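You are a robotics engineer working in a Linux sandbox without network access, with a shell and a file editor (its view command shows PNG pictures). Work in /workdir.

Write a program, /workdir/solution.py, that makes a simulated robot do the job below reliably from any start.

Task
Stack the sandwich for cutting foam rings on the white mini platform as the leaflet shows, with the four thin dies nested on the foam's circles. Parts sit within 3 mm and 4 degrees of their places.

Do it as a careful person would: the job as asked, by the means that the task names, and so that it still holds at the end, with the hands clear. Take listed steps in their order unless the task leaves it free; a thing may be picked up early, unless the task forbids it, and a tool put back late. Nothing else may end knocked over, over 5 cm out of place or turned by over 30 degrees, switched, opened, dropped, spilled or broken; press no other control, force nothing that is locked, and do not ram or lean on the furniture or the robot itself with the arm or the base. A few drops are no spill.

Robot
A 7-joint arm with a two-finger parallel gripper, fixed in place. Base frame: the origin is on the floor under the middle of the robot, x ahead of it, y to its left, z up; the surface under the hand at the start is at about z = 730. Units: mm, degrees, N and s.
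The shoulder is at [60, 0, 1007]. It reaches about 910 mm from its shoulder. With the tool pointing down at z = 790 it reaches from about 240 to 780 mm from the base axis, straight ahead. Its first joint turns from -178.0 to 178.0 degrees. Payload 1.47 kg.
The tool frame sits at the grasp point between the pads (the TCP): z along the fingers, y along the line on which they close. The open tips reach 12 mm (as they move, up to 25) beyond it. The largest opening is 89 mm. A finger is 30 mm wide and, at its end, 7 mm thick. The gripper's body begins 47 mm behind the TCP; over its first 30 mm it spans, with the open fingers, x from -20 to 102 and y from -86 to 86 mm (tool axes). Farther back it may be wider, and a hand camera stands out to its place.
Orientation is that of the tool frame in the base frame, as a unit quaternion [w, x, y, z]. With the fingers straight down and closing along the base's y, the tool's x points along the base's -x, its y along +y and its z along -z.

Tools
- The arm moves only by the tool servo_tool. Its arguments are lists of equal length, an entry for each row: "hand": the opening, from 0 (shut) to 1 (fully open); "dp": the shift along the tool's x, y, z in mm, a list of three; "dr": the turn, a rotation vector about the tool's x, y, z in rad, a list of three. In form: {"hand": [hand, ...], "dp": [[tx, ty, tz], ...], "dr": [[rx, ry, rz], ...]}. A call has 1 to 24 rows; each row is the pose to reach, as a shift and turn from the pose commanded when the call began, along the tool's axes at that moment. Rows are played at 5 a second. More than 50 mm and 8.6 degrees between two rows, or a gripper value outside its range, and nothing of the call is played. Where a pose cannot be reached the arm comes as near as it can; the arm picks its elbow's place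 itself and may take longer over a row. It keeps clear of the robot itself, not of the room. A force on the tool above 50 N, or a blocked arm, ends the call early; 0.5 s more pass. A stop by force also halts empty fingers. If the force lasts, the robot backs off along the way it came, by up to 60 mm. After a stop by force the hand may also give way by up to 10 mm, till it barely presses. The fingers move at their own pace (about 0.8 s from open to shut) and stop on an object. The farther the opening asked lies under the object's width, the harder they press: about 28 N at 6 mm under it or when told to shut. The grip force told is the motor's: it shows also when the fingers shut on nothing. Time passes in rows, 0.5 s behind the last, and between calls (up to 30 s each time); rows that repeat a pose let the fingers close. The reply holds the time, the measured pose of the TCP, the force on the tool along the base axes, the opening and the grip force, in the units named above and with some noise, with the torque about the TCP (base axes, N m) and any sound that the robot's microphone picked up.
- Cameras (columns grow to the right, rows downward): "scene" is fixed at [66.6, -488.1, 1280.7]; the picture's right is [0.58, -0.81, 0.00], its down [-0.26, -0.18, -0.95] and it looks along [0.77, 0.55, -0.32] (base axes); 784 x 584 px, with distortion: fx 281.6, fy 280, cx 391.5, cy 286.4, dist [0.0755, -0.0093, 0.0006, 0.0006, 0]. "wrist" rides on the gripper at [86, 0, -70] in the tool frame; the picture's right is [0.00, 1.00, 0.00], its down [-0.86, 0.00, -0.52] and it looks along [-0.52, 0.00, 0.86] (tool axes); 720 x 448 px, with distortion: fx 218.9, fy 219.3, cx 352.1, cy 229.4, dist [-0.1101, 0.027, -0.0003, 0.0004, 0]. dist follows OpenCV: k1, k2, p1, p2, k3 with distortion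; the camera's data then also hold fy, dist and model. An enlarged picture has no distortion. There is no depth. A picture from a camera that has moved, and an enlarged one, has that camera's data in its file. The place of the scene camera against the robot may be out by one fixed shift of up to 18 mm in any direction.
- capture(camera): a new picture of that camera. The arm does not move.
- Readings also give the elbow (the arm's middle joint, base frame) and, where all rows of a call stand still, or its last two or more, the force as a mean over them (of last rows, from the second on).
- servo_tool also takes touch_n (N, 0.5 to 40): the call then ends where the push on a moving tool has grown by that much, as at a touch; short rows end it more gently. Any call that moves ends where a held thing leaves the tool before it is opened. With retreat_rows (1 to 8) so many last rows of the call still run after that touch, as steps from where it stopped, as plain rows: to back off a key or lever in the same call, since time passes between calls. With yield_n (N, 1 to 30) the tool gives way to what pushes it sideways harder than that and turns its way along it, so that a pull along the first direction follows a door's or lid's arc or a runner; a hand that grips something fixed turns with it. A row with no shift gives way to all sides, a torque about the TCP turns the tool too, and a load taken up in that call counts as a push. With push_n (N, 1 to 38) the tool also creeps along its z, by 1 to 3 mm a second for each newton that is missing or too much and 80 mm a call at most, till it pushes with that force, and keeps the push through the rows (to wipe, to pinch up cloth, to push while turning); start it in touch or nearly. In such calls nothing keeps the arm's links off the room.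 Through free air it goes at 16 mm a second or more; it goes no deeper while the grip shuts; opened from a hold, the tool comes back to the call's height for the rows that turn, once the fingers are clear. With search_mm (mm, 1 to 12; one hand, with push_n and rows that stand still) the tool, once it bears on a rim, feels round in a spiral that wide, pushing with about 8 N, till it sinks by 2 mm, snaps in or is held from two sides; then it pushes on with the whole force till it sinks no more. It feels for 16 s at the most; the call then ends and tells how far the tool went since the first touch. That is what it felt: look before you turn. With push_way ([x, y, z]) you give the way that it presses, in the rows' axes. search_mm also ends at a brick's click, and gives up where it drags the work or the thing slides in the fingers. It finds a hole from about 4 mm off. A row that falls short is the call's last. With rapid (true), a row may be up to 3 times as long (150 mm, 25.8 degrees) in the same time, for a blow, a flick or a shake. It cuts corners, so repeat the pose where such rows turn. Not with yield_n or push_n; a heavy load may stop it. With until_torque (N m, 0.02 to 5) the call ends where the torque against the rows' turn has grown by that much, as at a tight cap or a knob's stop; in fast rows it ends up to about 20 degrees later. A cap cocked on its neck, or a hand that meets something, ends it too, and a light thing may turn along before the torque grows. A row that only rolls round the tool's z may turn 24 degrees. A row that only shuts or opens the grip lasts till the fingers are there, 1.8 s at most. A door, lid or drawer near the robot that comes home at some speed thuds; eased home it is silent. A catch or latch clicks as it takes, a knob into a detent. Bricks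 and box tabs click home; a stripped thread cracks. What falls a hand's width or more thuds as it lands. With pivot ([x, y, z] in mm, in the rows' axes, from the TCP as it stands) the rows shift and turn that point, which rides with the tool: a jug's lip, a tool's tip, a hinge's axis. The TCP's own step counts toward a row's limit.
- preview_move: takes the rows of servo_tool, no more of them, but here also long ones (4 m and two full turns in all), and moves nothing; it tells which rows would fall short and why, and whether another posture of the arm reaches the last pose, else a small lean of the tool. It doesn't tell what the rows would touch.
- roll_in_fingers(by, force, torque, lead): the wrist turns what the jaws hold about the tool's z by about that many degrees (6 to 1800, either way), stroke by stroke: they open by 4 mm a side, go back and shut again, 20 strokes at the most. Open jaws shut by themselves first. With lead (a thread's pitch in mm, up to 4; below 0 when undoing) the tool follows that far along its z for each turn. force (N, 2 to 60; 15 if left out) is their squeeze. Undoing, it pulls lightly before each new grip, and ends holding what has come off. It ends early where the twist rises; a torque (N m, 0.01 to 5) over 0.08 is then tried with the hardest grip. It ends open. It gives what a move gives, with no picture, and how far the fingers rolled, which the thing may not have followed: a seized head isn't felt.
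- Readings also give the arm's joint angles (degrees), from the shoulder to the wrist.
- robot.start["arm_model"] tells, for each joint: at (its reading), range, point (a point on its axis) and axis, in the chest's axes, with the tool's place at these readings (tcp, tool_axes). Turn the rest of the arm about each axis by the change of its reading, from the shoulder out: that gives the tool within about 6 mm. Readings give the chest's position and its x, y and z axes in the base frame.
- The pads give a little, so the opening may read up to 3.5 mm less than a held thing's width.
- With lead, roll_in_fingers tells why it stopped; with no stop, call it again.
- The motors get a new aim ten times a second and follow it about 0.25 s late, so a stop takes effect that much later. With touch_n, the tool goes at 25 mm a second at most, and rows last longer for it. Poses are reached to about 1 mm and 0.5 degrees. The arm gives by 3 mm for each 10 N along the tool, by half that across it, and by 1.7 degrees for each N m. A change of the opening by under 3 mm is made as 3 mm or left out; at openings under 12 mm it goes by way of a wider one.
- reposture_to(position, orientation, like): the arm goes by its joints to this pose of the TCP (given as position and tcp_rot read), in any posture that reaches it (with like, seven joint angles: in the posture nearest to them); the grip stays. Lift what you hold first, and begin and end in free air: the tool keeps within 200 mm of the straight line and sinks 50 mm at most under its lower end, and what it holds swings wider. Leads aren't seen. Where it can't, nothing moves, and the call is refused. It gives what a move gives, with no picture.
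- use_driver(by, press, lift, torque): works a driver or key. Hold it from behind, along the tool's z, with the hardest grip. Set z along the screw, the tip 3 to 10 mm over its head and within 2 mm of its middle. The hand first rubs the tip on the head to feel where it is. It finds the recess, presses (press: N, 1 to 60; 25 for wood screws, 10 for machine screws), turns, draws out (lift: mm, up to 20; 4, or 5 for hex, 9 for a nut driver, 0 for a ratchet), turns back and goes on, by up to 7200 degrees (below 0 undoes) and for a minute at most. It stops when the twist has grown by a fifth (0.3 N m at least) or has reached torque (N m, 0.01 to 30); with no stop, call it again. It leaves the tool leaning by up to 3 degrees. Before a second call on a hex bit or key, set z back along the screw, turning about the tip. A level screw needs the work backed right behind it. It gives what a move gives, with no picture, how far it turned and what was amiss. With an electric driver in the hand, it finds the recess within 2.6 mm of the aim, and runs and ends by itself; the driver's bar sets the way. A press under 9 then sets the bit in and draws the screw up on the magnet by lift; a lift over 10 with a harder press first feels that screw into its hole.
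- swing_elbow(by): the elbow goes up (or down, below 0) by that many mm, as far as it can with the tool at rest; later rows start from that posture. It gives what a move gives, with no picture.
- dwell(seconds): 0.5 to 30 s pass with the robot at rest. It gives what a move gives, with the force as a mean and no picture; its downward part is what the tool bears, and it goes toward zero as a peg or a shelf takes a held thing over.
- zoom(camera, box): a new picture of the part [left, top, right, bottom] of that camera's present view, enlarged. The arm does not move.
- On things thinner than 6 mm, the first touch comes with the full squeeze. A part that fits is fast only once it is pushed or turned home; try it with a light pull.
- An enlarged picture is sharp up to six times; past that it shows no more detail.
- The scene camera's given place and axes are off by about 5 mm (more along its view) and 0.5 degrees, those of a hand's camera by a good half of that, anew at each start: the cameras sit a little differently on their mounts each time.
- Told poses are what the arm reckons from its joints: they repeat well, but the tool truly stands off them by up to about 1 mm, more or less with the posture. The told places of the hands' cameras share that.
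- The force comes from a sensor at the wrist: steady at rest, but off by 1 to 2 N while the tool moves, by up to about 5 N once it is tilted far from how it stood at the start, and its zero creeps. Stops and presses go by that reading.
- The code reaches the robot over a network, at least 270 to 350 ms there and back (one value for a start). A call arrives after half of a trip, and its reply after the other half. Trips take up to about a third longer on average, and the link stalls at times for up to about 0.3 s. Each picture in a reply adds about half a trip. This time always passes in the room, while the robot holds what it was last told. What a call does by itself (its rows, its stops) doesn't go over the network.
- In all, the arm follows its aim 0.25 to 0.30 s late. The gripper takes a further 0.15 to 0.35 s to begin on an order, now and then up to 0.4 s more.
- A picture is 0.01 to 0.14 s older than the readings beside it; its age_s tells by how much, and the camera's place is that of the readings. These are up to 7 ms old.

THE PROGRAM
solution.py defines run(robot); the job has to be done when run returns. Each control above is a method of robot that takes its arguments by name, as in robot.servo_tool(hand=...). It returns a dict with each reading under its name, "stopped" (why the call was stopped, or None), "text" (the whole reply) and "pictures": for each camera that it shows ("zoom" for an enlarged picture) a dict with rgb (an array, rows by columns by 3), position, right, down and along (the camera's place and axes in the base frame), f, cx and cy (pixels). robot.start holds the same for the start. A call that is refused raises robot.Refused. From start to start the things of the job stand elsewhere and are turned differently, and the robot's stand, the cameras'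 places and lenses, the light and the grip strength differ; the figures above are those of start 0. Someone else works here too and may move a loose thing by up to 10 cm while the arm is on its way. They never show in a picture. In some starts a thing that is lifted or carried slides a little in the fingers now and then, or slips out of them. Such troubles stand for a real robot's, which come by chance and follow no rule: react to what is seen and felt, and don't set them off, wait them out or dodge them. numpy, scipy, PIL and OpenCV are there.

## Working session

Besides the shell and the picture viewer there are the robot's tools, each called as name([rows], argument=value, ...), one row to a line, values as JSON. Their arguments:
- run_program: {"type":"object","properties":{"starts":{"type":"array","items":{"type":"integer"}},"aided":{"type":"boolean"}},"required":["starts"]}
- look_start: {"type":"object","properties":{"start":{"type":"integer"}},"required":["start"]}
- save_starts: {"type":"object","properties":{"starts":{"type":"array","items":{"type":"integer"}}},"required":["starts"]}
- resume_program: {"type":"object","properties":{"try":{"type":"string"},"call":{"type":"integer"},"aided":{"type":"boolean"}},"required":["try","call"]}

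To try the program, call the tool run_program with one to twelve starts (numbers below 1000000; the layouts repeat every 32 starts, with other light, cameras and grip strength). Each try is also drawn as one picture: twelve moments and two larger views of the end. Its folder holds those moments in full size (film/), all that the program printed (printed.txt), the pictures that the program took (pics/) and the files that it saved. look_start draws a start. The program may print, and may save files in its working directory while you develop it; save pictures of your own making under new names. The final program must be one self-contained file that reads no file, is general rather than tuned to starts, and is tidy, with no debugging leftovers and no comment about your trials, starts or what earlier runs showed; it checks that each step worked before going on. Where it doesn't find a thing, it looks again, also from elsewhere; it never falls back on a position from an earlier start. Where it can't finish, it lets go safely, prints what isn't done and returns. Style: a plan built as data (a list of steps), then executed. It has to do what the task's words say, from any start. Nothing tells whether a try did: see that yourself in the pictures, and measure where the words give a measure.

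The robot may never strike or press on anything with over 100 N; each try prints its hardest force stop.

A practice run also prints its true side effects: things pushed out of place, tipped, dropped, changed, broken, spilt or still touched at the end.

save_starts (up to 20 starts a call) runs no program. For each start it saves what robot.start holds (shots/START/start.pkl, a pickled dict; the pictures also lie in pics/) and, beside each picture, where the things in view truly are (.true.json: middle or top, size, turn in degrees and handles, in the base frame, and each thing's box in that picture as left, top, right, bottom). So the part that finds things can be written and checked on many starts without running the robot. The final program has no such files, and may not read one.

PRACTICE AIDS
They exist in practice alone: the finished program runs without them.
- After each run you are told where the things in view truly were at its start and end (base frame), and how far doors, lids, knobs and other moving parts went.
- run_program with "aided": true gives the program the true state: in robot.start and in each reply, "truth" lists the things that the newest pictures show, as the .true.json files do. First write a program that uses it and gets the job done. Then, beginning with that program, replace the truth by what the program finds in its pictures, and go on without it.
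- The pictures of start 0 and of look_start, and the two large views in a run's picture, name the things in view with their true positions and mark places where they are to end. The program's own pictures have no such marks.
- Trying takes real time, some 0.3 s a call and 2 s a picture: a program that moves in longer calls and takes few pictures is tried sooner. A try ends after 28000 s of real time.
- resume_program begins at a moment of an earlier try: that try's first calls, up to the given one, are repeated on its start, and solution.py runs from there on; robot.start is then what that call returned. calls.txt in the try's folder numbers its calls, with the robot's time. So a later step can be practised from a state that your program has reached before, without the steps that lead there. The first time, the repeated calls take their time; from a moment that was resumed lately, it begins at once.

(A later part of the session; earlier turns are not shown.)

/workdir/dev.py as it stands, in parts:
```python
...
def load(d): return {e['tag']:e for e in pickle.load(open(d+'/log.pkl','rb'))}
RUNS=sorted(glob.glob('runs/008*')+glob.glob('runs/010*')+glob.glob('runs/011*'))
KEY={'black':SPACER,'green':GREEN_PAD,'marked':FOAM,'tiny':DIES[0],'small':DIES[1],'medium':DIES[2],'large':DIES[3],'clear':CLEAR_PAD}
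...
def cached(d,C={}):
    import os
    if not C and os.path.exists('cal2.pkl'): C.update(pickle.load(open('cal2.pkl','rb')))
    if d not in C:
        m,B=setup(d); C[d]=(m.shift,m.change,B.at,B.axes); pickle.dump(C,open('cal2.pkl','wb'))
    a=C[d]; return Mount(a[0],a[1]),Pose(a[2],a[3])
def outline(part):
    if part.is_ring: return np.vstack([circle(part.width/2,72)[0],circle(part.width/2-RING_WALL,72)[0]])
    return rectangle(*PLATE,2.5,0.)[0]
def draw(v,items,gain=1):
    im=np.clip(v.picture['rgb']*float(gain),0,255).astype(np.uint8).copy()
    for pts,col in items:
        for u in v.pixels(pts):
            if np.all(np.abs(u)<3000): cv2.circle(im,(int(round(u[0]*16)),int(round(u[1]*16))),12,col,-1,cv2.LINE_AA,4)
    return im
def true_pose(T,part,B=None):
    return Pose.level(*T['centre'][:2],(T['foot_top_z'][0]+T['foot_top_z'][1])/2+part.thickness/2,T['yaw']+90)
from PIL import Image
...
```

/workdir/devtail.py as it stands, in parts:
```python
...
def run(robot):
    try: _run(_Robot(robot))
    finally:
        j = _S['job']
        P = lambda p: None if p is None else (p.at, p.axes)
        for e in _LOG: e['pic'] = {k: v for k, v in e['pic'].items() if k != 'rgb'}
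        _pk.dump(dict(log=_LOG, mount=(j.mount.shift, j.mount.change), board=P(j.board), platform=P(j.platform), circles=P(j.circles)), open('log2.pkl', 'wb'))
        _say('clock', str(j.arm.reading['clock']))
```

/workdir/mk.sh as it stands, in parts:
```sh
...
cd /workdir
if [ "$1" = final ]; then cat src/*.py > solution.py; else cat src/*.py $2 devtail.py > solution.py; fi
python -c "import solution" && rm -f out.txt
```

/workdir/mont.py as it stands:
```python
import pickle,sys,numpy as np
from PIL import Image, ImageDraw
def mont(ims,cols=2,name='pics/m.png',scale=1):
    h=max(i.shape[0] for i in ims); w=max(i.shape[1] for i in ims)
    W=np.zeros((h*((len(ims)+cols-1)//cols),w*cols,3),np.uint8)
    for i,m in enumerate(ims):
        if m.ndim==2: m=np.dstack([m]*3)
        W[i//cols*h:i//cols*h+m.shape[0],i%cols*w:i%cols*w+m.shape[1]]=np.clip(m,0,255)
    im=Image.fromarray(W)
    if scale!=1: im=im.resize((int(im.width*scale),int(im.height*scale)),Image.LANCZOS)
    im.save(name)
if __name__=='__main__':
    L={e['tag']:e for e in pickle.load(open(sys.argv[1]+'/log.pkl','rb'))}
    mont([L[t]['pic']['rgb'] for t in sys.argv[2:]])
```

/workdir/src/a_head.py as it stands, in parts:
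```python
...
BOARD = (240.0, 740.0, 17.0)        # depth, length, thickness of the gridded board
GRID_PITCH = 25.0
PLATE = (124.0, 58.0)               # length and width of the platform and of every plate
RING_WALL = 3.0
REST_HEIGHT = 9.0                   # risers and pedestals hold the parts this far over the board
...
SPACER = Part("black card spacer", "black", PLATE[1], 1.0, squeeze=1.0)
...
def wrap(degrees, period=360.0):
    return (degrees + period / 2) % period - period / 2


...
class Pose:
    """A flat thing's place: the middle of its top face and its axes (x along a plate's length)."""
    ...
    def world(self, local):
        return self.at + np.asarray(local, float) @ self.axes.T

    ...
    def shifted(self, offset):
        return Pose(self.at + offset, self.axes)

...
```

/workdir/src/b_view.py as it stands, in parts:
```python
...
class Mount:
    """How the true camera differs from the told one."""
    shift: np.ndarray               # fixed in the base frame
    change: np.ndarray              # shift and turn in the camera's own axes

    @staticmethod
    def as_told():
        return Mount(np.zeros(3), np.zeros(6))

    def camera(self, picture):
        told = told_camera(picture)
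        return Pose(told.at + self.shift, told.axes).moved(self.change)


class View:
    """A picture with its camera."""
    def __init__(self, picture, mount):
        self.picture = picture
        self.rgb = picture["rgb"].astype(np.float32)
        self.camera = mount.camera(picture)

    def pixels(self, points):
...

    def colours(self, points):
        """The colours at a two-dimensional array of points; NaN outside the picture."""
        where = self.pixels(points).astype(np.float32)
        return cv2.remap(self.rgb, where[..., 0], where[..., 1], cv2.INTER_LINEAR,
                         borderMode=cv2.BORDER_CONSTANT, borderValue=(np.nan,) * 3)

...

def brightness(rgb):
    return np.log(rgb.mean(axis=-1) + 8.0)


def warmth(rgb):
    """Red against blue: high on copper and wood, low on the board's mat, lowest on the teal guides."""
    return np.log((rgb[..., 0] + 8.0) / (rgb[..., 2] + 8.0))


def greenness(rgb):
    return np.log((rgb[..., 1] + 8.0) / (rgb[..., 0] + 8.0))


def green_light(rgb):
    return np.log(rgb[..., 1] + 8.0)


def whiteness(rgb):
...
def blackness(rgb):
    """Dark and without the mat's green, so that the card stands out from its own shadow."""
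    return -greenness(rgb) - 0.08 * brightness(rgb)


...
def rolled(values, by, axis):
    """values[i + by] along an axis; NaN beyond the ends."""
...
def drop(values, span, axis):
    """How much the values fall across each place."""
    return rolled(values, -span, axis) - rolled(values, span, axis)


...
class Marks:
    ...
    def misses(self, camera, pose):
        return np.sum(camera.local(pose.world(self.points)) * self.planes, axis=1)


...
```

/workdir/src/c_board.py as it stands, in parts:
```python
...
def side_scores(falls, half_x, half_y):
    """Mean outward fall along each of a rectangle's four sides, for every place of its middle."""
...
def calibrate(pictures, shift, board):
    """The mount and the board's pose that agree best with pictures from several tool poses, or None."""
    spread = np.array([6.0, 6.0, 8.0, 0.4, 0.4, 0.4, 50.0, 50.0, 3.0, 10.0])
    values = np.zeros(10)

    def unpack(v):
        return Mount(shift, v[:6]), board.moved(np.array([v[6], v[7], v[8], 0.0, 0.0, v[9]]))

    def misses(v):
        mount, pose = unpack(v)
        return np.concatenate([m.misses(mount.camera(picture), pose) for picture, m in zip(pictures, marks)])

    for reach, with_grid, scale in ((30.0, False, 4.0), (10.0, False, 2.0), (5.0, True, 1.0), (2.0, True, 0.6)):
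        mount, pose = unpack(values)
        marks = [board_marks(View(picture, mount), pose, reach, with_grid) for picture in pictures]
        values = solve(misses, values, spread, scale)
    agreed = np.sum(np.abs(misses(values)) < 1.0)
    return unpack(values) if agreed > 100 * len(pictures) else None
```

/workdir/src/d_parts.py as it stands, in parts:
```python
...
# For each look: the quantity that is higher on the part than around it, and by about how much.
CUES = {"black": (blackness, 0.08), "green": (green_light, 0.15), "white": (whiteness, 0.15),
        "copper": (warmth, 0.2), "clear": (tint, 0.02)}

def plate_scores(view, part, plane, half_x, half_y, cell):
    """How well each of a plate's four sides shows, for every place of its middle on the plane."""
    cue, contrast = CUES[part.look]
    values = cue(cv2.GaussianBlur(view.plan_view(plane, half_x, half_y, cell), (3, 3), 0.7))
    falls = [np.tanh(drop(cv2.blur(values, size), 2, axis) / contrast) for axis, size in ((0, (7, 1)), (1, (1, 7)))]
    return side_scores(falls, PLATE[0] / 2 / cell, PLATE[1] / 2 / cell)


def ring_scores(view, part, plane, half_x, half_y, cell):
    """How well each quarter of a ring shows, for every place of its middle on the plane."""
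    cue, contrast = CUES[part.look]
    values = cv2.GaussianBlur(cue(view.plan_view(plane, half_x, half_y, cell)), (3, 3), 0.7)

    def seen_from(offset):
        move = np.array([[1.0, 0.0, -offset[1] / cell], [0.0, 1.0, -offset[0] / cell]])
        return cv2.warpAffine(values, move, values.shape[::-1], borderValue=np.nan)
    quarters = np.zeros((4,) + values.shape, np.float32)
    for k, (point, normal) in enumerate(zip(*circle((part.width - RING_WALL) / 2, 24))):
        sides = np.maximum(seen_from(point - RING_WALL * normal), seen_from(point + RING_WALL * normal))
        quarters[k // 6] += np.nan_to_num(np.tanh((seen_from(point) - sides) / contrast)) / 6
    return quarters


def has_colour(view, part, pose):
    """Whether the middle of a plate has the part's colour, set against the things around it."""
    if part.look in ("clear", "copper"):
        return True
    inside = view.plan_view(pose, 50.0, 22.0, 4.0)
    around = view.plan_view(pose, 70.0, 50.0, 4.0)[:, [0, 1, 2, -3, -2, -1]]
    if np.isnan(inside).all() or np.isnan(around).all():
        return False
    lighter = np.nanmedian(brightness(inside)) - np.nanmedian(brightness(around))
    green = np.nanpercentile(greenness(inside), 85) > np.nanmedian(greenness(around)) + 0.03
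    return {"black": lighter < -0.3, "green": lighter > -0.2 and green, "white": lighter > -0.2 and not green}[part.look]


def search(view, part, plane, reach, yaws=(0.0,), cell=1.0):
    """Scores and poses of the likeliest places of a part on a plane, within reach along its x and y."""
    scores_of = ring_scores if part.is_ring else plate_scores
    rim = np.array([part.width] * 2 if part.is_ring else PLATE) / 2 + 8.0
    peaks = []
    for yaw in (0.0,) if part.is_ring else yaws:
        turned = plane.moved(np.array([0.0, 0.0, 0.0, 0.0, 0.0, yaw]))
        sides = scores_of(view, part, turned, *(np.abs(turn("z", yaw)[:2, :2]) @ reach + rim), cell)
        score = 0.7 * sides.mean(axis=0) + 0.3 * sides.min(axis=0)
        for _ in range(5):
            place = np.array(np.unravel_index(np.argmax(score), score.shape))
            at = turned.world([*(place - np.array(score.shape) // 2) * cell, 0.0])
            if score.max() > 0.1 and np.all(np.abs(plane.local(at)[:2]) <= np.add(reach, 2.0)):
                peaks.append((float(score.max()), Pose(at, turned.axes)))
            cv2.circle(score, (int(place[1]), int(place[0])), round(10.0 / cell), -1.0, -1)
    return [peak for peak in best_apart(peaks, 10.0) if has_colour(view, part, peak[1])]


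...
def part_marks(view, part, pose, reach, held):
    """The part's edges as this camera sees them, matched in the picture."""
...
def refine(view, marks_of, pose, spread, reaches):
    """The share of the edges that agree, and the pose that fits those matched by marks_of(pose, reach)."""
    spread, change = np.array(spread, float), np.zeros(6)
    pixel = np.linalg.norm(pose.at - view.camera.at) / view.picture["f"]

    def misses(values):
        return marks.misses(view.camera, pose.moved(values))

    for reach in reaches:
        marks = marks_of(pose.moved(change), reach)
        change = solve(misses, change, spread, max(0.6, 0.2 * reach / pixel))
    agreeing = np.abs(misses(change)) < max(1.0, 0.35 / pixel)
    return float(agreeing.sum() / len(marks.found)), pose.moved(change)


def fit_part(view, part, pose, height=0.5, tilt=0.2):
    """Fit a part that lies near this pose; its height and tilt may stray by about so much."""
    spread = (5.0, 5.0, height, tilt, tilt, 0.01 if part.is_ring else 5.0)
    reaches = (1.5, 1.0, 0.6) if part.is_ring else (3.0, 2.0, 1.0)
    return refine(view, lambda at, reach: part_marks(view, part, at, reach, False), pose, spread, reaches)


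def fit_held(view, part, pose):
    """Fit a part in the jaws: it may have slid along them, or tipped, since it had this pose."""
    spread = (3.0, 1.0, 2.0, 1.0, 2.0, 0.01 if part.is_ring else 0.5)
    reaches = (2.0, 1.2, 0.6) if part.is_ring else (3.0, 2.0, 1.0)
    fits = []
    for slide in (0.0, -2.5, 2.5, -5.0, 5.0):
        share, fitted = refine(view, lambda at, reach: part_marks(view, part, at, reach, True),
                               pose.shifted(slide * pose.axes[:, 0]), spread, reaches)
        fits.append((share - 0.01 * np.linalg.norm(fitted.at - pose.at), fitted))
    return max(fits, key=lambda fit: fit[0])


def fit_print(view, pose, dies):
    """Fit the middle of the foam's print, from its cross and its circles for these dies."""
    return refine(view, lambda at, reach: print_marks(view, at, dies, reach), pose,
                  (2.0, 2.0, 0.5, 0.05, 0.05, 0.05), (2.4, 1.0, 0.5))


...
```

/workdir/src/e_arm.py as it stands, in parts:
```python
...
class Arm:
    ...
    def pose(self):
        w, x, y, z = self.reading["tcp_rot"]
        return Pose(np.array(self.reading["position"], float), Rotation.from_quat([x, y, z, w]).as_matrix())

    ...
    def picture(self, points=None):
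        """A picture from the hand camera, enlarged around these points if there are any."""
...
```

View /workdir/pics/m.png

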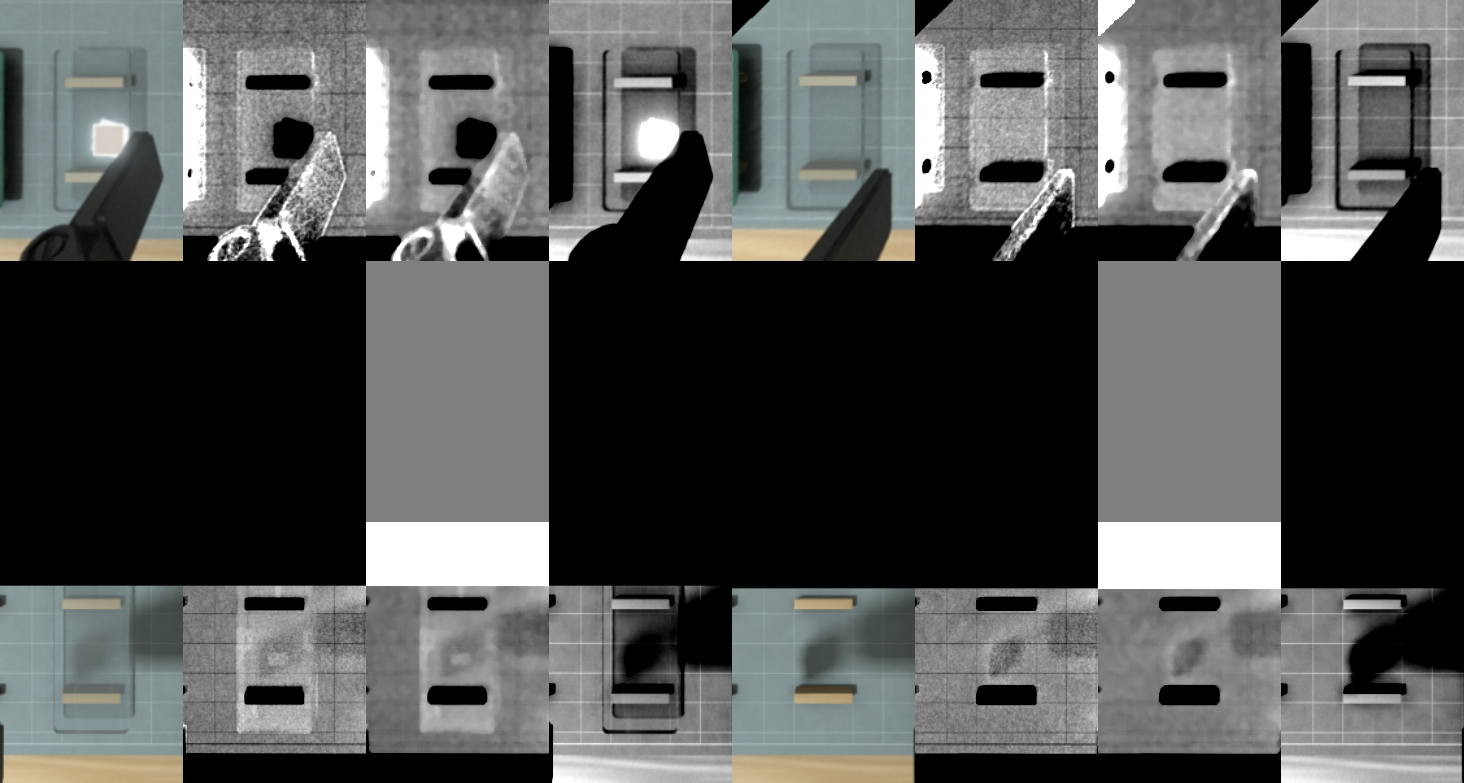

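```bash
cd /workdir && python - <<'EOF'
s=open('src/d_parts.py').read()
a=s.index('def plate_scores'); b=s.index('def ring_scores')
s=s[:a]+'''def plate_scores(view, part, plane, half_x, half_y, cell):
    """How well each of a plate's four sides shows, for every place of its middle on the plane."""
    cue, contrast = CUES[part.look]
    values = cue(view.plan_view(plane, half_x, half_y, cell))
    unseen = np.isnan(values)
    values = np.where(unseen, np.nan, cv2.medianBlur(np.nan_to_num(values), 5))
    falls = []
    for axis in (0, 1):
        fall = drop(values, 2, axis)
        if part.look == "clear":
            # The pad only veils what lies behind it: a step that is too strong for that is something else.
            behind = np.minimum(rolled(values, -2, axis), rolled(values, 2, axis))
            fall[np.abs(fall) > 0.07 + 0.55 * np.maximum(np.median(cue(view.rgb[::8, ::8])) - behind, 0.0)] = 0.0
        falls.append(np.tanh(fall / contrast))
    return side_scores(falls, PLATE[0] / 2 / cell, PLATE[1] / 2 / cell)


'''+s[b:]
s=s.replace("values = cv2.GaussianBlur(cue(view.plan_view(plane, half_x, half_y, cell)), (3, 3), 0.7)","values = cue(view.plan_view(plane, half_x, half_y, cell))")
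a=s.index('    fits = []\n    for slide'); b=s.index('def fit_print')
s=s[:a]+'''    if part.is_ring:
        starts = [pose.shifted(slide * pose.axes[:, 0]) for slide in (0.0, -2.5, 2.5, -5.0, 5.0)]
    else:
        starts = [peak[1] for peak in search(view, part, pose, np.array([35.0, 1.0]))[:1]] or [pose]
    fits = [refine(view, lambda at, reach: part_marks(view, part, at, reach, True), start, spread, reaches)
            for start in starts]
    return max(fits, key=lambda fit: fit[0] - 0.01 * np.linalg.norm(fit[1].at - pose.at))


'''+s[b:]
open('src/d_parts.py','w').write(s)
s=open('src/b_view.py').read()
a=s.index('    def colours'); b=s.index('def brightness')
s=s[:a]+'''    def colours(self, points, blur=0.0):
        """The colours at a two-dimensional array of points; NaN outside the picture."""
        where = self.pixels(points).astype(np.float32)
        rgb = cv2.GaussianBlur(self.rgb, (0, 0), blur) if blur > 0.4 else self.rgb
        return cv2.remap(rgb, where[..., 0], where[..., 1], cv2.INTER_LINEAR,
                         borderMode=cv2.BORDER_CONSTANT, borderValue=(np.nan,) * 3)

    def pixel_size(self, point):
        return float(np.linalg.norm(point - self.camera.at) / self.picture["f"])

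    def plan_view(self, pose, half_x, half_y, cell):
        """The picture laid out on a pose's plane: rows run along its x, columns along its y."""
        nx, ny = round(half_x / cell), round(half_y / cell)
        x, y = np.mgrid[-nx:nx + 1, -ny:ny + 1] * cell
        points = pose.world(np.stack([x, y, np.zeros_like(x)], axis=-1))
        return self.colours(points, min(0.4 * cell / self.pixel_size(pose.at), 2.0))


'''+s[b:]
open('src/b_view.py','w').write(s)
s=open('src/d_parts.py').read()
s=s.replace('''pixel = np.linalg.norm(pose.at - view.camera.at) / view.picture["f"]''','pixel = view.pixel_size(pose.at)')
open('src/d_parts.py','w').write(s)
EOF
cat > t5.py <<'EOF'
from dev import *
from collections import defaultdict
S=defaultdict(list)
def err(p,T,part,B):
    tp=true_pose(T,part); e=(p.at-tp.at)@B.axes
    return [*e,wrap(p.yaw-tp.yaw,180) if not part.is_ring else 0,p.tilt-T['tilt']]
for d in RUNS:
    L=load(d); m,B=cached(d)
    for k,part in KEY.items():
        if k+'_lookz' not in L or part.is_ring: continue
        for tag,reach in (('_lookz',35),('_look',100)):
            e=L[k+tag]; T=e['truth'][k]; c=np.array(T['centre'])
            v=View(e['pic'],m); t0=time.time()
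            guess=Pose(np.array([c[0]+3,c[1]-4,B.at[2]+9+part.thickness]),B.axes)
            pk=search(v,part,guess,np.array([reach,reach]),yaws=np.arange(-12,12.1,3))
            if not pk: print(d,k,'none'); continue
            q,p=fit_part(v,part,pk[0][1])
            S[k+tag].append([pk[0][0],pk[1][0] if len(pk)>1 else 0,q,*err(p,T,part,B)])
        if k=='clear':
            for tag in ('cal0','cal4','clear_placed'):
                pk=search(View(L[tag]['pic'],m),part,guess,np.array([100,100]),yaws=np.arange(-12,12.1,3))
                S[k+tag].append([pk[0][0],pk[1][0] if len(pk)>1 else 0,0,*err(pk[0][1],T,part,B)])
        for tag in ('_lift','_hoverz'):
            if k+tag not in L: continue
            e=L[k+tag]; T=e['truth'][k]; v=View(e['pic'],m); tp=true_pose(T,part)
            if np.linalg.norm(tp.at-e['position'])>40: continue
            g=Pose(tp.at+B.axes@[7.5,0,1.0],B.axes)
            q,p=fit_held(v,part,g)
            S[k+tag].append([0,0,q,*err(p,T,part,B)])
for k,a in S.items():
    a=np.array(a); print(f'{k:14s}',len(a),'min',a.min(0),'max',a.max(0))
EOF
python t5.py 2>&1 | tail -40
```

```text
black_lookz    18 min [ 0.76  0.31  0.82 -1.1  -1.33 -1.32 -0.14  0.02] max [0.79 0.34 0.95 0.45 0.48 0.77 0.36 0.13]
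black_look     18 min [ 0.73  0.29  0.7   2.01 -1.59 -0.2  -0.02  0.19] max [ 0.78  0.35  0.8   3.97 -0.09  2.31  0.66  0.57]
black_lift     18 min [ 0.    0.    0.15 -1.25 -1.31 -2.23 -0.46 -0.67] max [ 0.    0.    0.61 28.61  0.57  1.1   0.57  2.01]
black_hoverz   18 min [ 0.    0.    0.3   2.98 -1.26 -0.53 -0.45 -0.84] max [ 0.    0.    0.66 20.53  0.38  1.65  0.36  1.38]
green_lookz    18 min [ 0.93  0.31  0.98 -0.42 -0.82  0.07 -0.15  0.02] max [0.98 0.33 1.   1.17 0.19 1.89 0.39 0.17]
green_look     18 min [ 0.9   0.36  0.96 -0.07 -0.72  0.3  -0.2   0.01] max [0.98 0.44 1.   1.5  0.32 2.22 0.37 0.15]
green_lift     18 min [ 0.    0.    0.2   0.04 -1.31 -0.36 -0.26 -0.15] max [ 0.    0.    0.99 22.34 -0.    1.86  0.43  1.22]
green_hoverz   18 min [ 0.    0.    0.74  0.08 -1.28 -0.53 -0.37  0.16] max [0.   0.   1.   1.58 0.44 1.57 0.48 0.87]
marked_lookz   18 min [ 1.    0.32  1.   -0.63 -0.76 -0.06 -0.18  0.03] max [1.   0.42 1.   1.17 0.62 1.95 0.37 0.16]
marked_look    18 min [ 0.99  0.43  1.   -0.14 -0.69  0.42 -0.22  0.03] max [1.   0.49 1.   2.07 0.76 2.53 0.34 0.25]
marked_lift    18 min [ 0.    0.    1.   -0.97 -0.87 -0.49 -0.12 -0.93] max [0.   0.   1.   1.59 0.28 1.71 0.51 0.64]
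marked_hoverz  18 min [ 0.    0.    0.77 -0.52 -0.89 -0.08 -0.35 -0.55] max [0.   0.   0.99 1.43 0.26 1.77 0.53 0.66]
clear_lookz    18 min [  0.44   0.4    0.39 -25.73  -1.85  -1.77  -0.19   0.04] max [0.57 0.49 0.71 0.61 0.34 2.4  0.39 0.62]
clear_look     18 min [  0.4    0.37   0.27 -26.03  -1.09  -2.12  -0.25   0.  ] max [0.53 0.48 0.7  1.33 0.87 1.49 0.93 0.39]
clearcal0      18 min [  0.38   0.35   0.   -33.72  -9.95  -0.86  -2.73   0.  ] max [ 0.49  0.44  0.   86.29 96.99  0.99  0.36  0.  ]
clearcal4      18 min [  0.39   0.38   0.   -98.    -0.    -0.86 -11.86   0.  ] max [ 0.51  0.45  0.   -1.51 92.34  0.99  0.36  0.  ]
clearclear_placed 18 min [   0.35    0.29    0.   -102.68  -67.44   -0.86   -5.87    0.  ] max [ 0.43  0.39  0.   -8.43 93.86  0.99  5.97  0.  ]
clear_lift     18 min [  0.     0.     0.27 -17.15  -1.46  -2.41  -0.6    0.45] max [ 0.    0.    0.86 -0.2   1.02  2.94  0.22  1.74]
clear_hoverz   18 min [  0.     0.     0.23 -33.82  -0.9   -3.11  -0.76  -0.88] max [0.   0.   0.89 7.51 2.37 4.57 0.81 3.21]
```

```bash
cd /workdir && cat > t7.py <<'EOF'
from dev import *
ims=[]
def st(x,g): return np.nan_to_num(128+g*(x-np.nanmedian(x)))[::-1,::-1]
for d in [RUNS[i] for i in (0,3,5,7)]:
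    L=load(d); m,B=cached(d)
    for k,tag,g in (('clear','_lookz',2500),('clear','_lift',2500),('black','_lookz',600),('black','_hoverz',600)):
        part=KEY[k]; e=L[k+tag]; p=Pose(true_pose(e['truth'][k],part).at,B.axes); v=View(e['pic'],m)
        sc=plate_scores(v,part,p,80,45,1.0); print(d,k,tag,sc[:,80,45],[np.argmax(sc[i,75:86,45] if i<2 else sc[i,80,40:51])-5 for i in range(4)])
        val=cv2.medianBlur(np.nan_to_num(CUES[part.look][0](v.plan_view(p,80,45,1.0))),5)
        ims+=[cv2.resize(st(val,g),None,fx=2,fy=2,interpolation=0),cv2.resize(st(drop(val,2,0),g*2),None,fx=2,fy=2,interpolation=0)]
mont(ims,8)
EOF
python t7.py | sed 's/np.int64//g'
```

```text
runs/008_start0 clear _lookz [0.63 0.49 0.37 0.73] [(0), (0), (0), (0)]
runs/008_start0 clear _lift [1.   0.66 0.75 0.71] [(-1), (-1), (0), (-2)]
runs/008_start0 black _lookz [0.94 0.68 0.67 0.93] [(0), (1), (-1), (0)]
runs/008_start0 black _hoverz [-0.53  0.4   0.59  0.79] [(-5), (2), (1), (0)]
runs/008_start5 clear _lookz [0.41 0.54 0.41 0.72] [(4), (0), (-1), (-1)]
runs/008_start5 clear _lift [1.   0.46 0.8  0.74] [(0), (0), (0), (-2)]
runs/008_start5 black _lookz [0.94 0.7  0.65 0.92] [(0), (2), (-2), (-1)]
runs/008_start5 black _hoverz [-0.52  0.21  0.62  0.76] [(-5), (0), (0), (-1)]
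runs/010_start11 clear _lookz [0.54 0.51 0.32 0.53] [(2), (-1), (-2), (-2)]
runs/010_start11 clear _lift [1.   0.66 0.69 0.73] [(-1), (-1), (0), (-1)]
runs/010_start11 black _lookz [0.93 0.69 0.61 0.88] [(-1), (1), (-2), (-2)]
runs/010_start11 black _hoverz [-0.4   0.41  0.63  0.74] [(-2), (3), (0), (-2)]
runs/010_start13 clear _lookz [0.46 0.44 0.29 0.71] [(0), (0), (-2), (-1)]
runs/010_start13 clear _lift [1.   0.38 0.66 0.79] [(-3), (-1), (1), (0)]
runs/010_start13 black _lookz [0.92 0.72 0.7  0.93] [(-1), (1), (-1), (0)]
runs/010_start13 black _hoverz [-0.55  0.41  0.63  0.79] [(5), (0), (1), (0)]
```

View /workdir/pics/m.png

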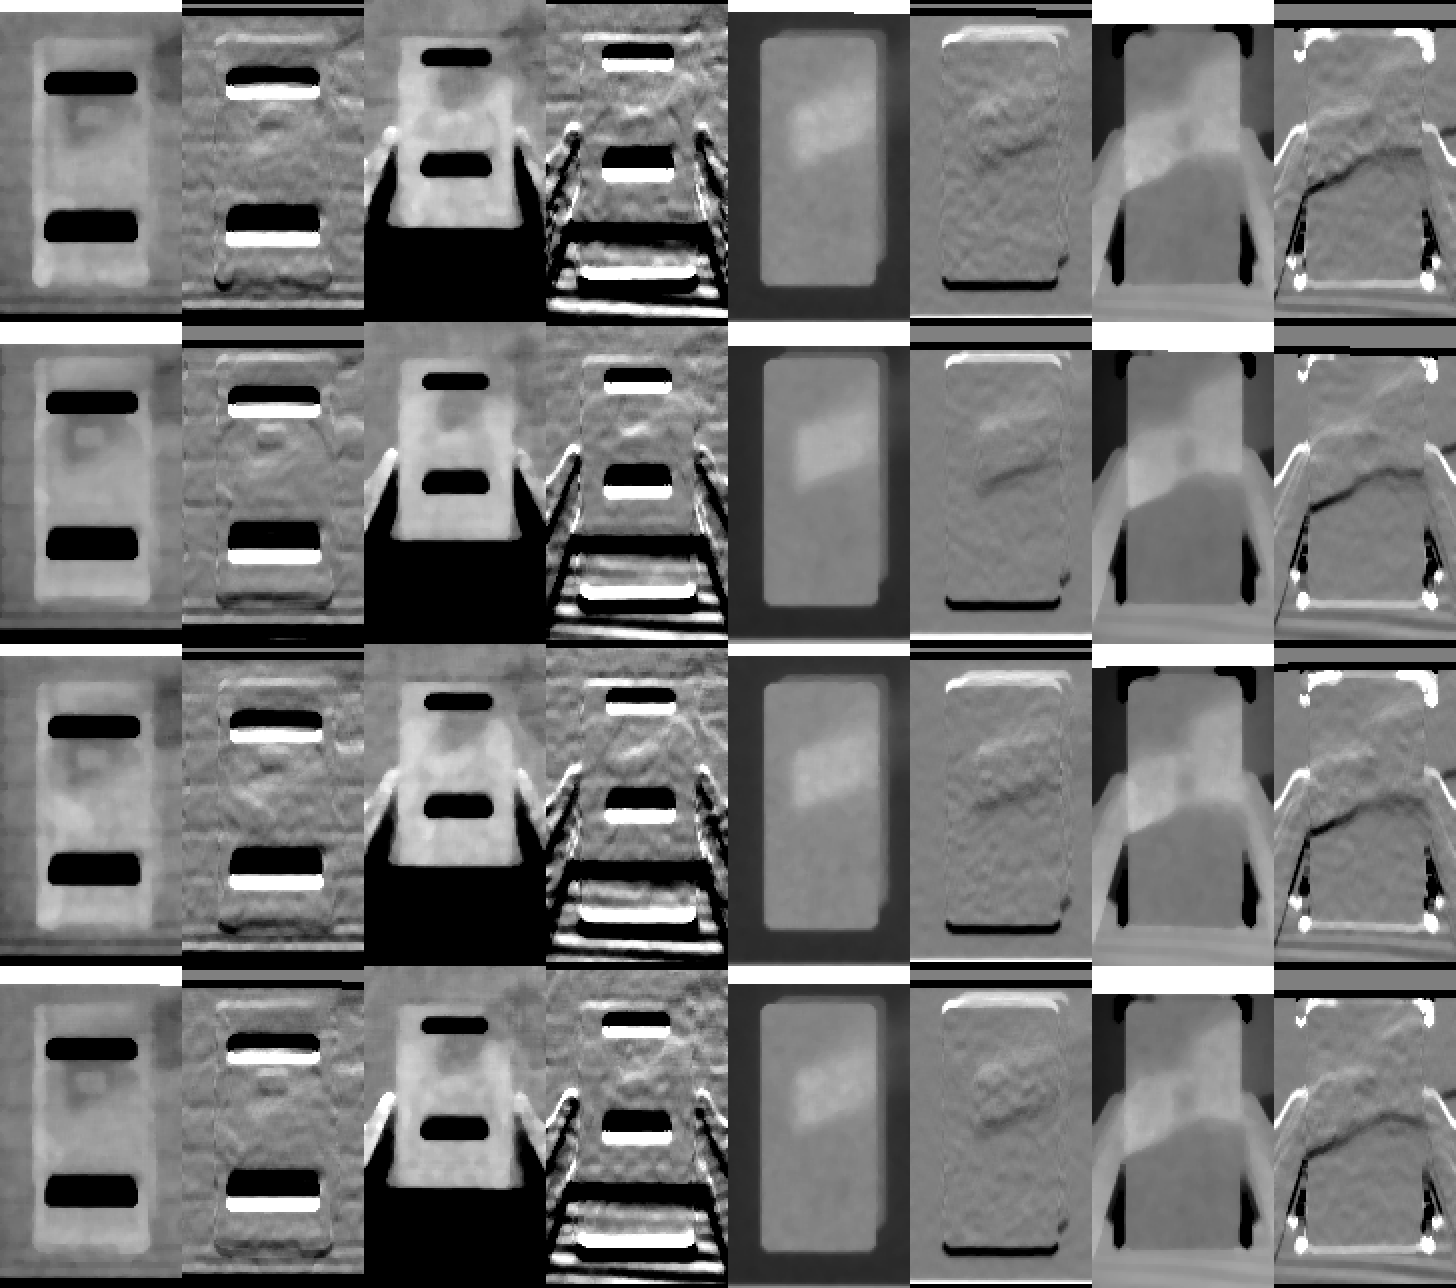

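```bash
cd /workdir && python - <<'EOF'
s=open('src/a_head.py').read()
s=s.replace('''GRID_PITCH = 25.0
''','''GRID_PITCH = 25.0
MAT_COLOUR = np.array([130.0, 148.0, 148.0])    # pictures are balanced to give the board's mat this hue
''')
open('src/a_head.py','w').write(s)
s=open('src/b_view.py').read()
s=s.replace('''    change: np.ndarray              # shift and turn in the camera's own axes

    @staticmethod
    def as_told():
        return Mount(np.zeros(3), np.zeros(6))
''','''    change: np.ndarray              # shift and turn in the camera's own axes
    gains: tuple = (1.0, 1.0, 1.0)  # these undo its colour cast

    @staticmethod
    def as_told():
        return Mount(np.zeros(3), np.zeros(6))
''')
s=s.replace('self.rgb = picture["rgb"].astype(np.float32)','self.rgb = picture["rgb"] * np.array(mount.gains, np.float32)')
s=s.replace("return -greenness(rgb) - 0.08 * brightness(rgb)","return -np.maximum(greenness(rgb), 0.0) - 0.08 * brightness(rgb)")
open('src/b_view.py','w').write(s)
s=open('src/c_board.py').read()
s=s.replace('''    agreed = np.sum(np.abs(misses(values)) < 1.0)
    return unpack(values) if agreed > 100 * len(pictures) else None
''','''    if np.sum(np.abs(misses(values)) < 1.0) < 100 * len(pictures):
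        return None
    mount, pose = unpack(values)
    gains = MAT_COLOUR / np.nanmedian(View(pictures[0], mount).plan_view(pose, 110.0, 300.0, 5.0), axis=(0, 1))
    return Mount(shift, mount.change, tuple(gains / gains.mean())), pose
''')
open('src/c_board.py','w').write(s)
s=open('src/d_parts.py').read()
a=s.index('def plate_scores'); b=s.index('def ring_scores')
s=s[:a]+'''def veil_falls(values, rgb, axis):
    """Steps in the tint that the clear pad could make; it only veils what lies behind it."""
    warm = np.nan_to_num(warmth(rgb)) - warmth(MAT_COLOUR)
    behind = np.maximum(np.maximum(rolled(warm, -2, axis), rolled(warm, 2, axis)) - 0.06, 0.0)
    too_strong = np.abs(drop(values, 2, axis)) > 0.07 + 0.6 * behind
    fall = np.mean([drop(values, span, axis) for span in (1, 2, 3)], axis=0) / (0.012 + 0.2 * behind)
    return np.where(cv2.dilate(too_strong.astype(np.uint8), np.ones((7, 7))), 0.0, fall)


def plate_scores(view, part, plane, half_x, half_y, cell):
    """How well each of a plate's four sides shows, for every place of its middle on the plane."""
    cue, contrast = CUES[part.look]
    rgb = view.plan_view(plane, half_x, half_y, cell)
    values = np.where(np.isnan(rgb[..., 0]), np.nan, cv2.medianBlur(np.nan_to_num(cue(rgb)), 5))
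    falls = [veil_falls(values, rgb, axis) if part.look == "clear" else drop(values, 2, axis) / contrast
             for axis in (0, 1)]
    return side_scores(np.tanh(falls), PLATE[0] / 2 / cell, PLATE[1] / 2 / cell)


'''+s[b:]
a=s.index('    inside = view.plan_view(pose, 50'); b=s.index('def search')
s=s[:a]+'''    inside = view.plan_view(pose, 50.0, 22.0, 4.0)
    around = view.plan_view(pose, 70.0, 50.0, 4.0)[:, [0, 1, 2, -3, -2, -1]]
    if np.isnan(inside).all() or np.isnan(around).all():
        return False
    lighter = np.nanmedian(brightness(inside)) - np.nanmedian(brightness(around))
    green = np.nanpercentile(greenness(inside), 85) > greenness(MAT_COLOUR) + 0.02
    if part.look == "black":
        return lighter < -0.25 and not green
    return lighter > -0.2 and green == (part.look == "green")


'''+s[b:]
open('src/d_parts.py','w').write(s)
s=open('dev.py').read()
s=s.replace("C[d]=(m.shift,m.change,B.at,B.axes)","C[d]=(m.shift,m.change,B.at,B.axes,m.gains)").replace("Mount(a[0],a[1])","Mount(a[0],a[1],a[4])")
open('dev.py','w').write(s)
s=open('devtail.py').read()
s=s.replace("mount=(j.mount.shift, j.mount.change)","mount=(j.mount.shift, j.mount.change, j.mount.gains)")
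open('devtail.py','w').write(s)
EOF
rm cal2.pkl; python t5.py 2>&1 | tail -40
```

```text
black_lookz    18 min [ 0.76  0.27  0.81 -1.09 -1.32 -1.36 -0.14  0.02] max [0.8  0.31 0.95 0.43 0.48 0.77 0.36 0.14]
black_look     18 min [ 0.74  0.27  0.7   2.06 -1.61 -0.38 -0.05  0.19] max [ 0.79  0.29  0.8   3.91 -0.09  2.35  0.65  0.55]
black_lift     18 min [ 0.    0.    0.24 -1.28 -0.93 -1.81 -0.35 -0.21] max [ 0.    0.    1.   17.46  0.43  1.53  0.3   1.33]
black_hoverz   18 min [  0.     0.     0.28 -10.58  -1.04  -0.2   -0.43  -0.3 ] max [ 0.    0.    0.84 12.5   0.27  1.56  0.36  1.79]
green_lookz    18 min [ 0.93  0.31  0.98 -0.42 -0.82  0.08 -0.15  0.02] max [0.98 0.33 1.   1.17 0.19 1.89 0.39 0.17]
green_look     18 min [ 0.9   0.36  0.96 -0.07 -0.72  0.3  -0.2   0.01] max [0.98 0.44 1.   1.5  0.32 2.22 0.37 0.15]
green_lift     18 min [ 0.    0.    0.2   0.03 -1.31 -0.36 -0.26 -0.15] max [ 0.    0.    0.99 22.34 -0.01  1.86  0.43  1.22]
green_hoverz   18 min [ 0.    0.    0.74  0.08 -1.28 -0.53 -0.37  0.16] max [0.   0.   1.   1.58 0.44 1.57 0.48 0.87]
marked_lookz   18 min [ 1.    0.36  1.   -0.61 -0.75 -0.   -0.18  0.02] max [1.   0.4  1.   1.18 0.62 1.96 0.37 0.17]
marked_look    18 min [ 1.    0.43  1.   -0.12 -0.67  0.52 -0.22  0.03] max [1.   0.49 1.   2.07 0.77 2.61 0.35 0.26]
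marked_lift    18 min [ 0.    0.    1.   -0.91 -0.89 -0.51 -0.13 -0.92] max [0.   0.   1.   1.58 0.28 1.75 0.49 0.64]
marked_hoverz  18 min [ 0.    0.    0.77 -0.5  -0.9  -0.09 -0.36 -0.54] max [0.   0.   1.   1.42 0.25 1.77 0.52 0.65]
clear_lookz    18 min [ 0.59  0.26  0.44 -1.95 -1.87 -1.72 -0.19  0.04] max [0.76 0.36 0.69 0.6  0.28 2.4  0.23 0.64]
clear_look     18 min [ 0.48  0.33  0.32 -2.49 -3.56 -2.05 -2.5   0.02] max [0.7  0.45 0.71 1.38 0.62 1.32 4.08 0.39]
clearcal0      18 min [  0.3    0.27   0.    -3.17  -5.    -0.86 -11.87   0.  ] max [ 0.42  0.35  0.   87.7  96.77  0.99  5.96  0.  ]
clearcal4      18 min [ 0.44  0.34  0.   -2.03 -4.95 -0.86 -3.03  0.  ] max [ 0.58  0.5   0.    1.31 -1.85  0.99  3.28  0.  ]
clearclear_placed 18 min [  0.16   0.16   0.   -96.72 -85.17  -0.86 -11.91   0.  ] max [ 0.3   0.28  0.   15.97 96.56  0.99  8.81  0.  ]
clear_lift     18 min [ 0.    0.    0.73 -3.2  -1.48 -2.44 -0.8   0.37] max [ 0.    0.    0.88 -0.19  1.03  1.73  0.75  1.76]
clear_hoverz   18 min [  0.     0.     0.27 -32.56  -1.02  -4.02  -0.76  -0.89] max [0.   0.   0.89 7.49 1.62 2.69 0.75 2.79]
```

```bash
cd /workdir && python - <<'EOF'
s=open('src/b_view.py').read()
s=s.replace('''def green_light(rgb):
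    return np.log(rgb[..., 1] + 8.0)
''','''def green_light(rgb):
    """Bright or green: glare takes the green pad's hue away, but not its light."""
    return np.log(rgb[..., 1] + 8.0) + np.minimum(greenness(rgb), 0.3)
''')
s=s.replace("return -np.maximum(greenness(rgb), 0.0) - 0.08 * brightness(rgb)","return -np.clip(greenness(rgb), 0.02, 0.2) - 0.12 * np.log(rgb.mean(axis=-1) + 60.0)")
open('src/b_view.py','w').write(s)
s=open('src/d_parts.py').read()
s=s.replace("starts = [peak[1] for peak in search(view, part, pose, np.array([35.0, 1.0]))[:1]] or [pose]","starts = [pose] + [peak[1] for peak in search(view, part, pose, np.array([35.0, 1.0]))[:3]]")
s=s.replace("fit[0] - 0.01 * np.linalg.norm(fit[1].at - pose.at))","fit[0] - 0.01 * min(np.linalg.norm(fit[1].at - pose.at), 8.0))")
s=s.replace('(blackness, 0.08)','(blackness, 0.06)')
s=s.replace("def fit_part(view, part, pose, height=0.5, tilt=0.2)","def fit_part(view, part, pose, height=0.05, tilt=0.02)")
s=s.replace("    spread = (3.0, 1.0, 2.0, 1.0, 2.0, 0.01 if part.is_ring else 0.5)\n","    spread = (3.0, 1.0, 2.0, 1.0, 2.0, 0.01) if part.is_ring else (3.0, 1.0, 0.4, 0.2, 0.6, 0.5)\n")
open('src/d_parts.py','w').write(s)
s=open('t5.py').read()
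s=s.replace("[7.5,0,1.0]","[2.5,0,1.0]").replace("'min',a.min(0),'max',a.max(0))","'min',a.min(0)[:3],'max',a.max(0)[:3],'mean',a.mean(0)[3:],'sd',a.std(0)[3:])").replace("for tag in ('cal0','cal4','clear_placed')","for tag in ()")
open('t5.py','w').write(s)
EOF
python t5.py 2>&1 | tail -40
```

```text
black_lookz    18 min [0.85 0.3  0.85] max [0.88 0.34 1.  ] mean [-0.22 -0.29  0.2   0.14  0.01] sd [0.42 0.47 0.49 0.12 0.  ]
black_look     18 min [0.83 0.31 0.61] max [0.87 0.34 0.8 ] mean [ 2.32 -0.39  0.26  0.12  0.  ] sd [1.12 0.44 0.5  0.18 0.  ]
black_lift     18 min [0.   0.   0.46] max [0. 0. 1.] mean [-0.38 -0.12 -0.14  0.01  0.23] sd [0.82 0.36 0.55 0.18 0.29]
black_hoverz   18 min [0.   0.   0.46] max [0.   0.   0.92] mean [ 2.01 -0.37  0.64  0.12  0.52] sd [1.52 0.38 0.51 0.29 0.72]
green_lookz    18 min [0.99 0.31 0.5 ] max [1.   0.33 1.  ] mean [ 0.13 -0.31  0.38  0.08  0.01] sd [0.47 0.29 0.51 0.16 0.  ]
green_look     18 min [0.97 0.38 0.5 ] max [1.   0.48 1.  ] mean [ 0.45 -0.29  0.33  0.12  0.  ] sd [0.47 0.42 0.5  0.2  0.  ]
green_lift     18 min [0.   0.   0.88] max [0.   0.   0.92] mean [ 0.98 -0.37  1.14  0.01  0.04] sd [0.43 0.34 0.44 0.17 0.23]
green_hoverz   18 min [0. 0. 1.] max [0. 0. 1.] mean [ 0.83 -0.32  0.95  0.06  0.25] sd [0.42 0.43 0.5  0.25 0.28]
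marked_lookz   18 min [1.   0.36 0.5 ] max [1.  0.4 1. ] mean [ 0.03 -0.12  0.4   0.07  0.01] sd [0.39 0.43 0.49 0.15 0.  ]
marked_look    18 min [1.   0.43 0.5 ] max [1.   0.49 1.  ] mean [0.42 0.15 0.33 0.02 0.01] sd [0.45 0.34 0.49 0.14 0.  ]
marked_lift    18 min [0. 0. 1.] max [0. 0. 1.] mean [ 0.41 -0.23  0.94  0.12 -0.08] sd [0.47 0.35 0.47 0.17 0.36]
marked_hoverz  18 min [0.   0.   0.77] max [0. 0. 1.] mean [ 0.48 -0.33  0.78  0.03 -0.02] sd [0.48 0.29 0.41 0.21 0.38]
clear_lookz    18 min [0.59 0.26 0.41] max [0.76 0.36 0.55] mean [-0.8  -0.25  0.24  0.    0.  ] sd [0.53 0.49 0.49 0.13 0.  ]
clear_look     18 min [0.48 0.33 0.33] max [0.7  0.45 0.56] mean [-0.23 -0.34  0.25  0.09  0.  ] sd [1.04 0.97 0.5  1.15 0.  ]
clear_lift     18 min [0.   0.   0.65] max [0.  0.  0.8] mean [-1.15 -0.36  0.7  -0.28  0.63] sd [0.59 0.72 0.58 0.3  0.34]
clear_hoverz   18 min [0.   0.   0.41] max [0.   0.   0.76] mean [-1.15  0.02  0.85  0.01  0.26] sd [8.17 1.25 0.53 0.32 0.53]
```

```bash
cd /workdir && cat > t6.py <<'EOF'
from dev import *
ims=[]
for d in RUNS[4:10:2]:
    L=load(d); m,B=cached(d)
    part=SPACER
    e=L['black_hoverz']; T=e['truth']['black']; tp=true_pose(T,part)
    v=View(e['pic'],m)
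    q,p=fit_held(v,part,Pose(tp.at+B.axes@[2.5,0,1],B.axes))
    mk=part_marks(v,part,p,1.0,True)
    ims.append(draw(v,[(p.world(outline(part)),(255,0,0)),(p.world(mk.points),(255,255,0))],1.2))
    c=blackness(cv2.GaussianBlur(v.rgb,(0,0),1.5)); ims.append(128+900*(c-np.median(c)))
mont(ims,2)
EOF
sed -i '/^def outline(part):/,+2d' dev.py; python t6.py
```

```text
(no output)
```

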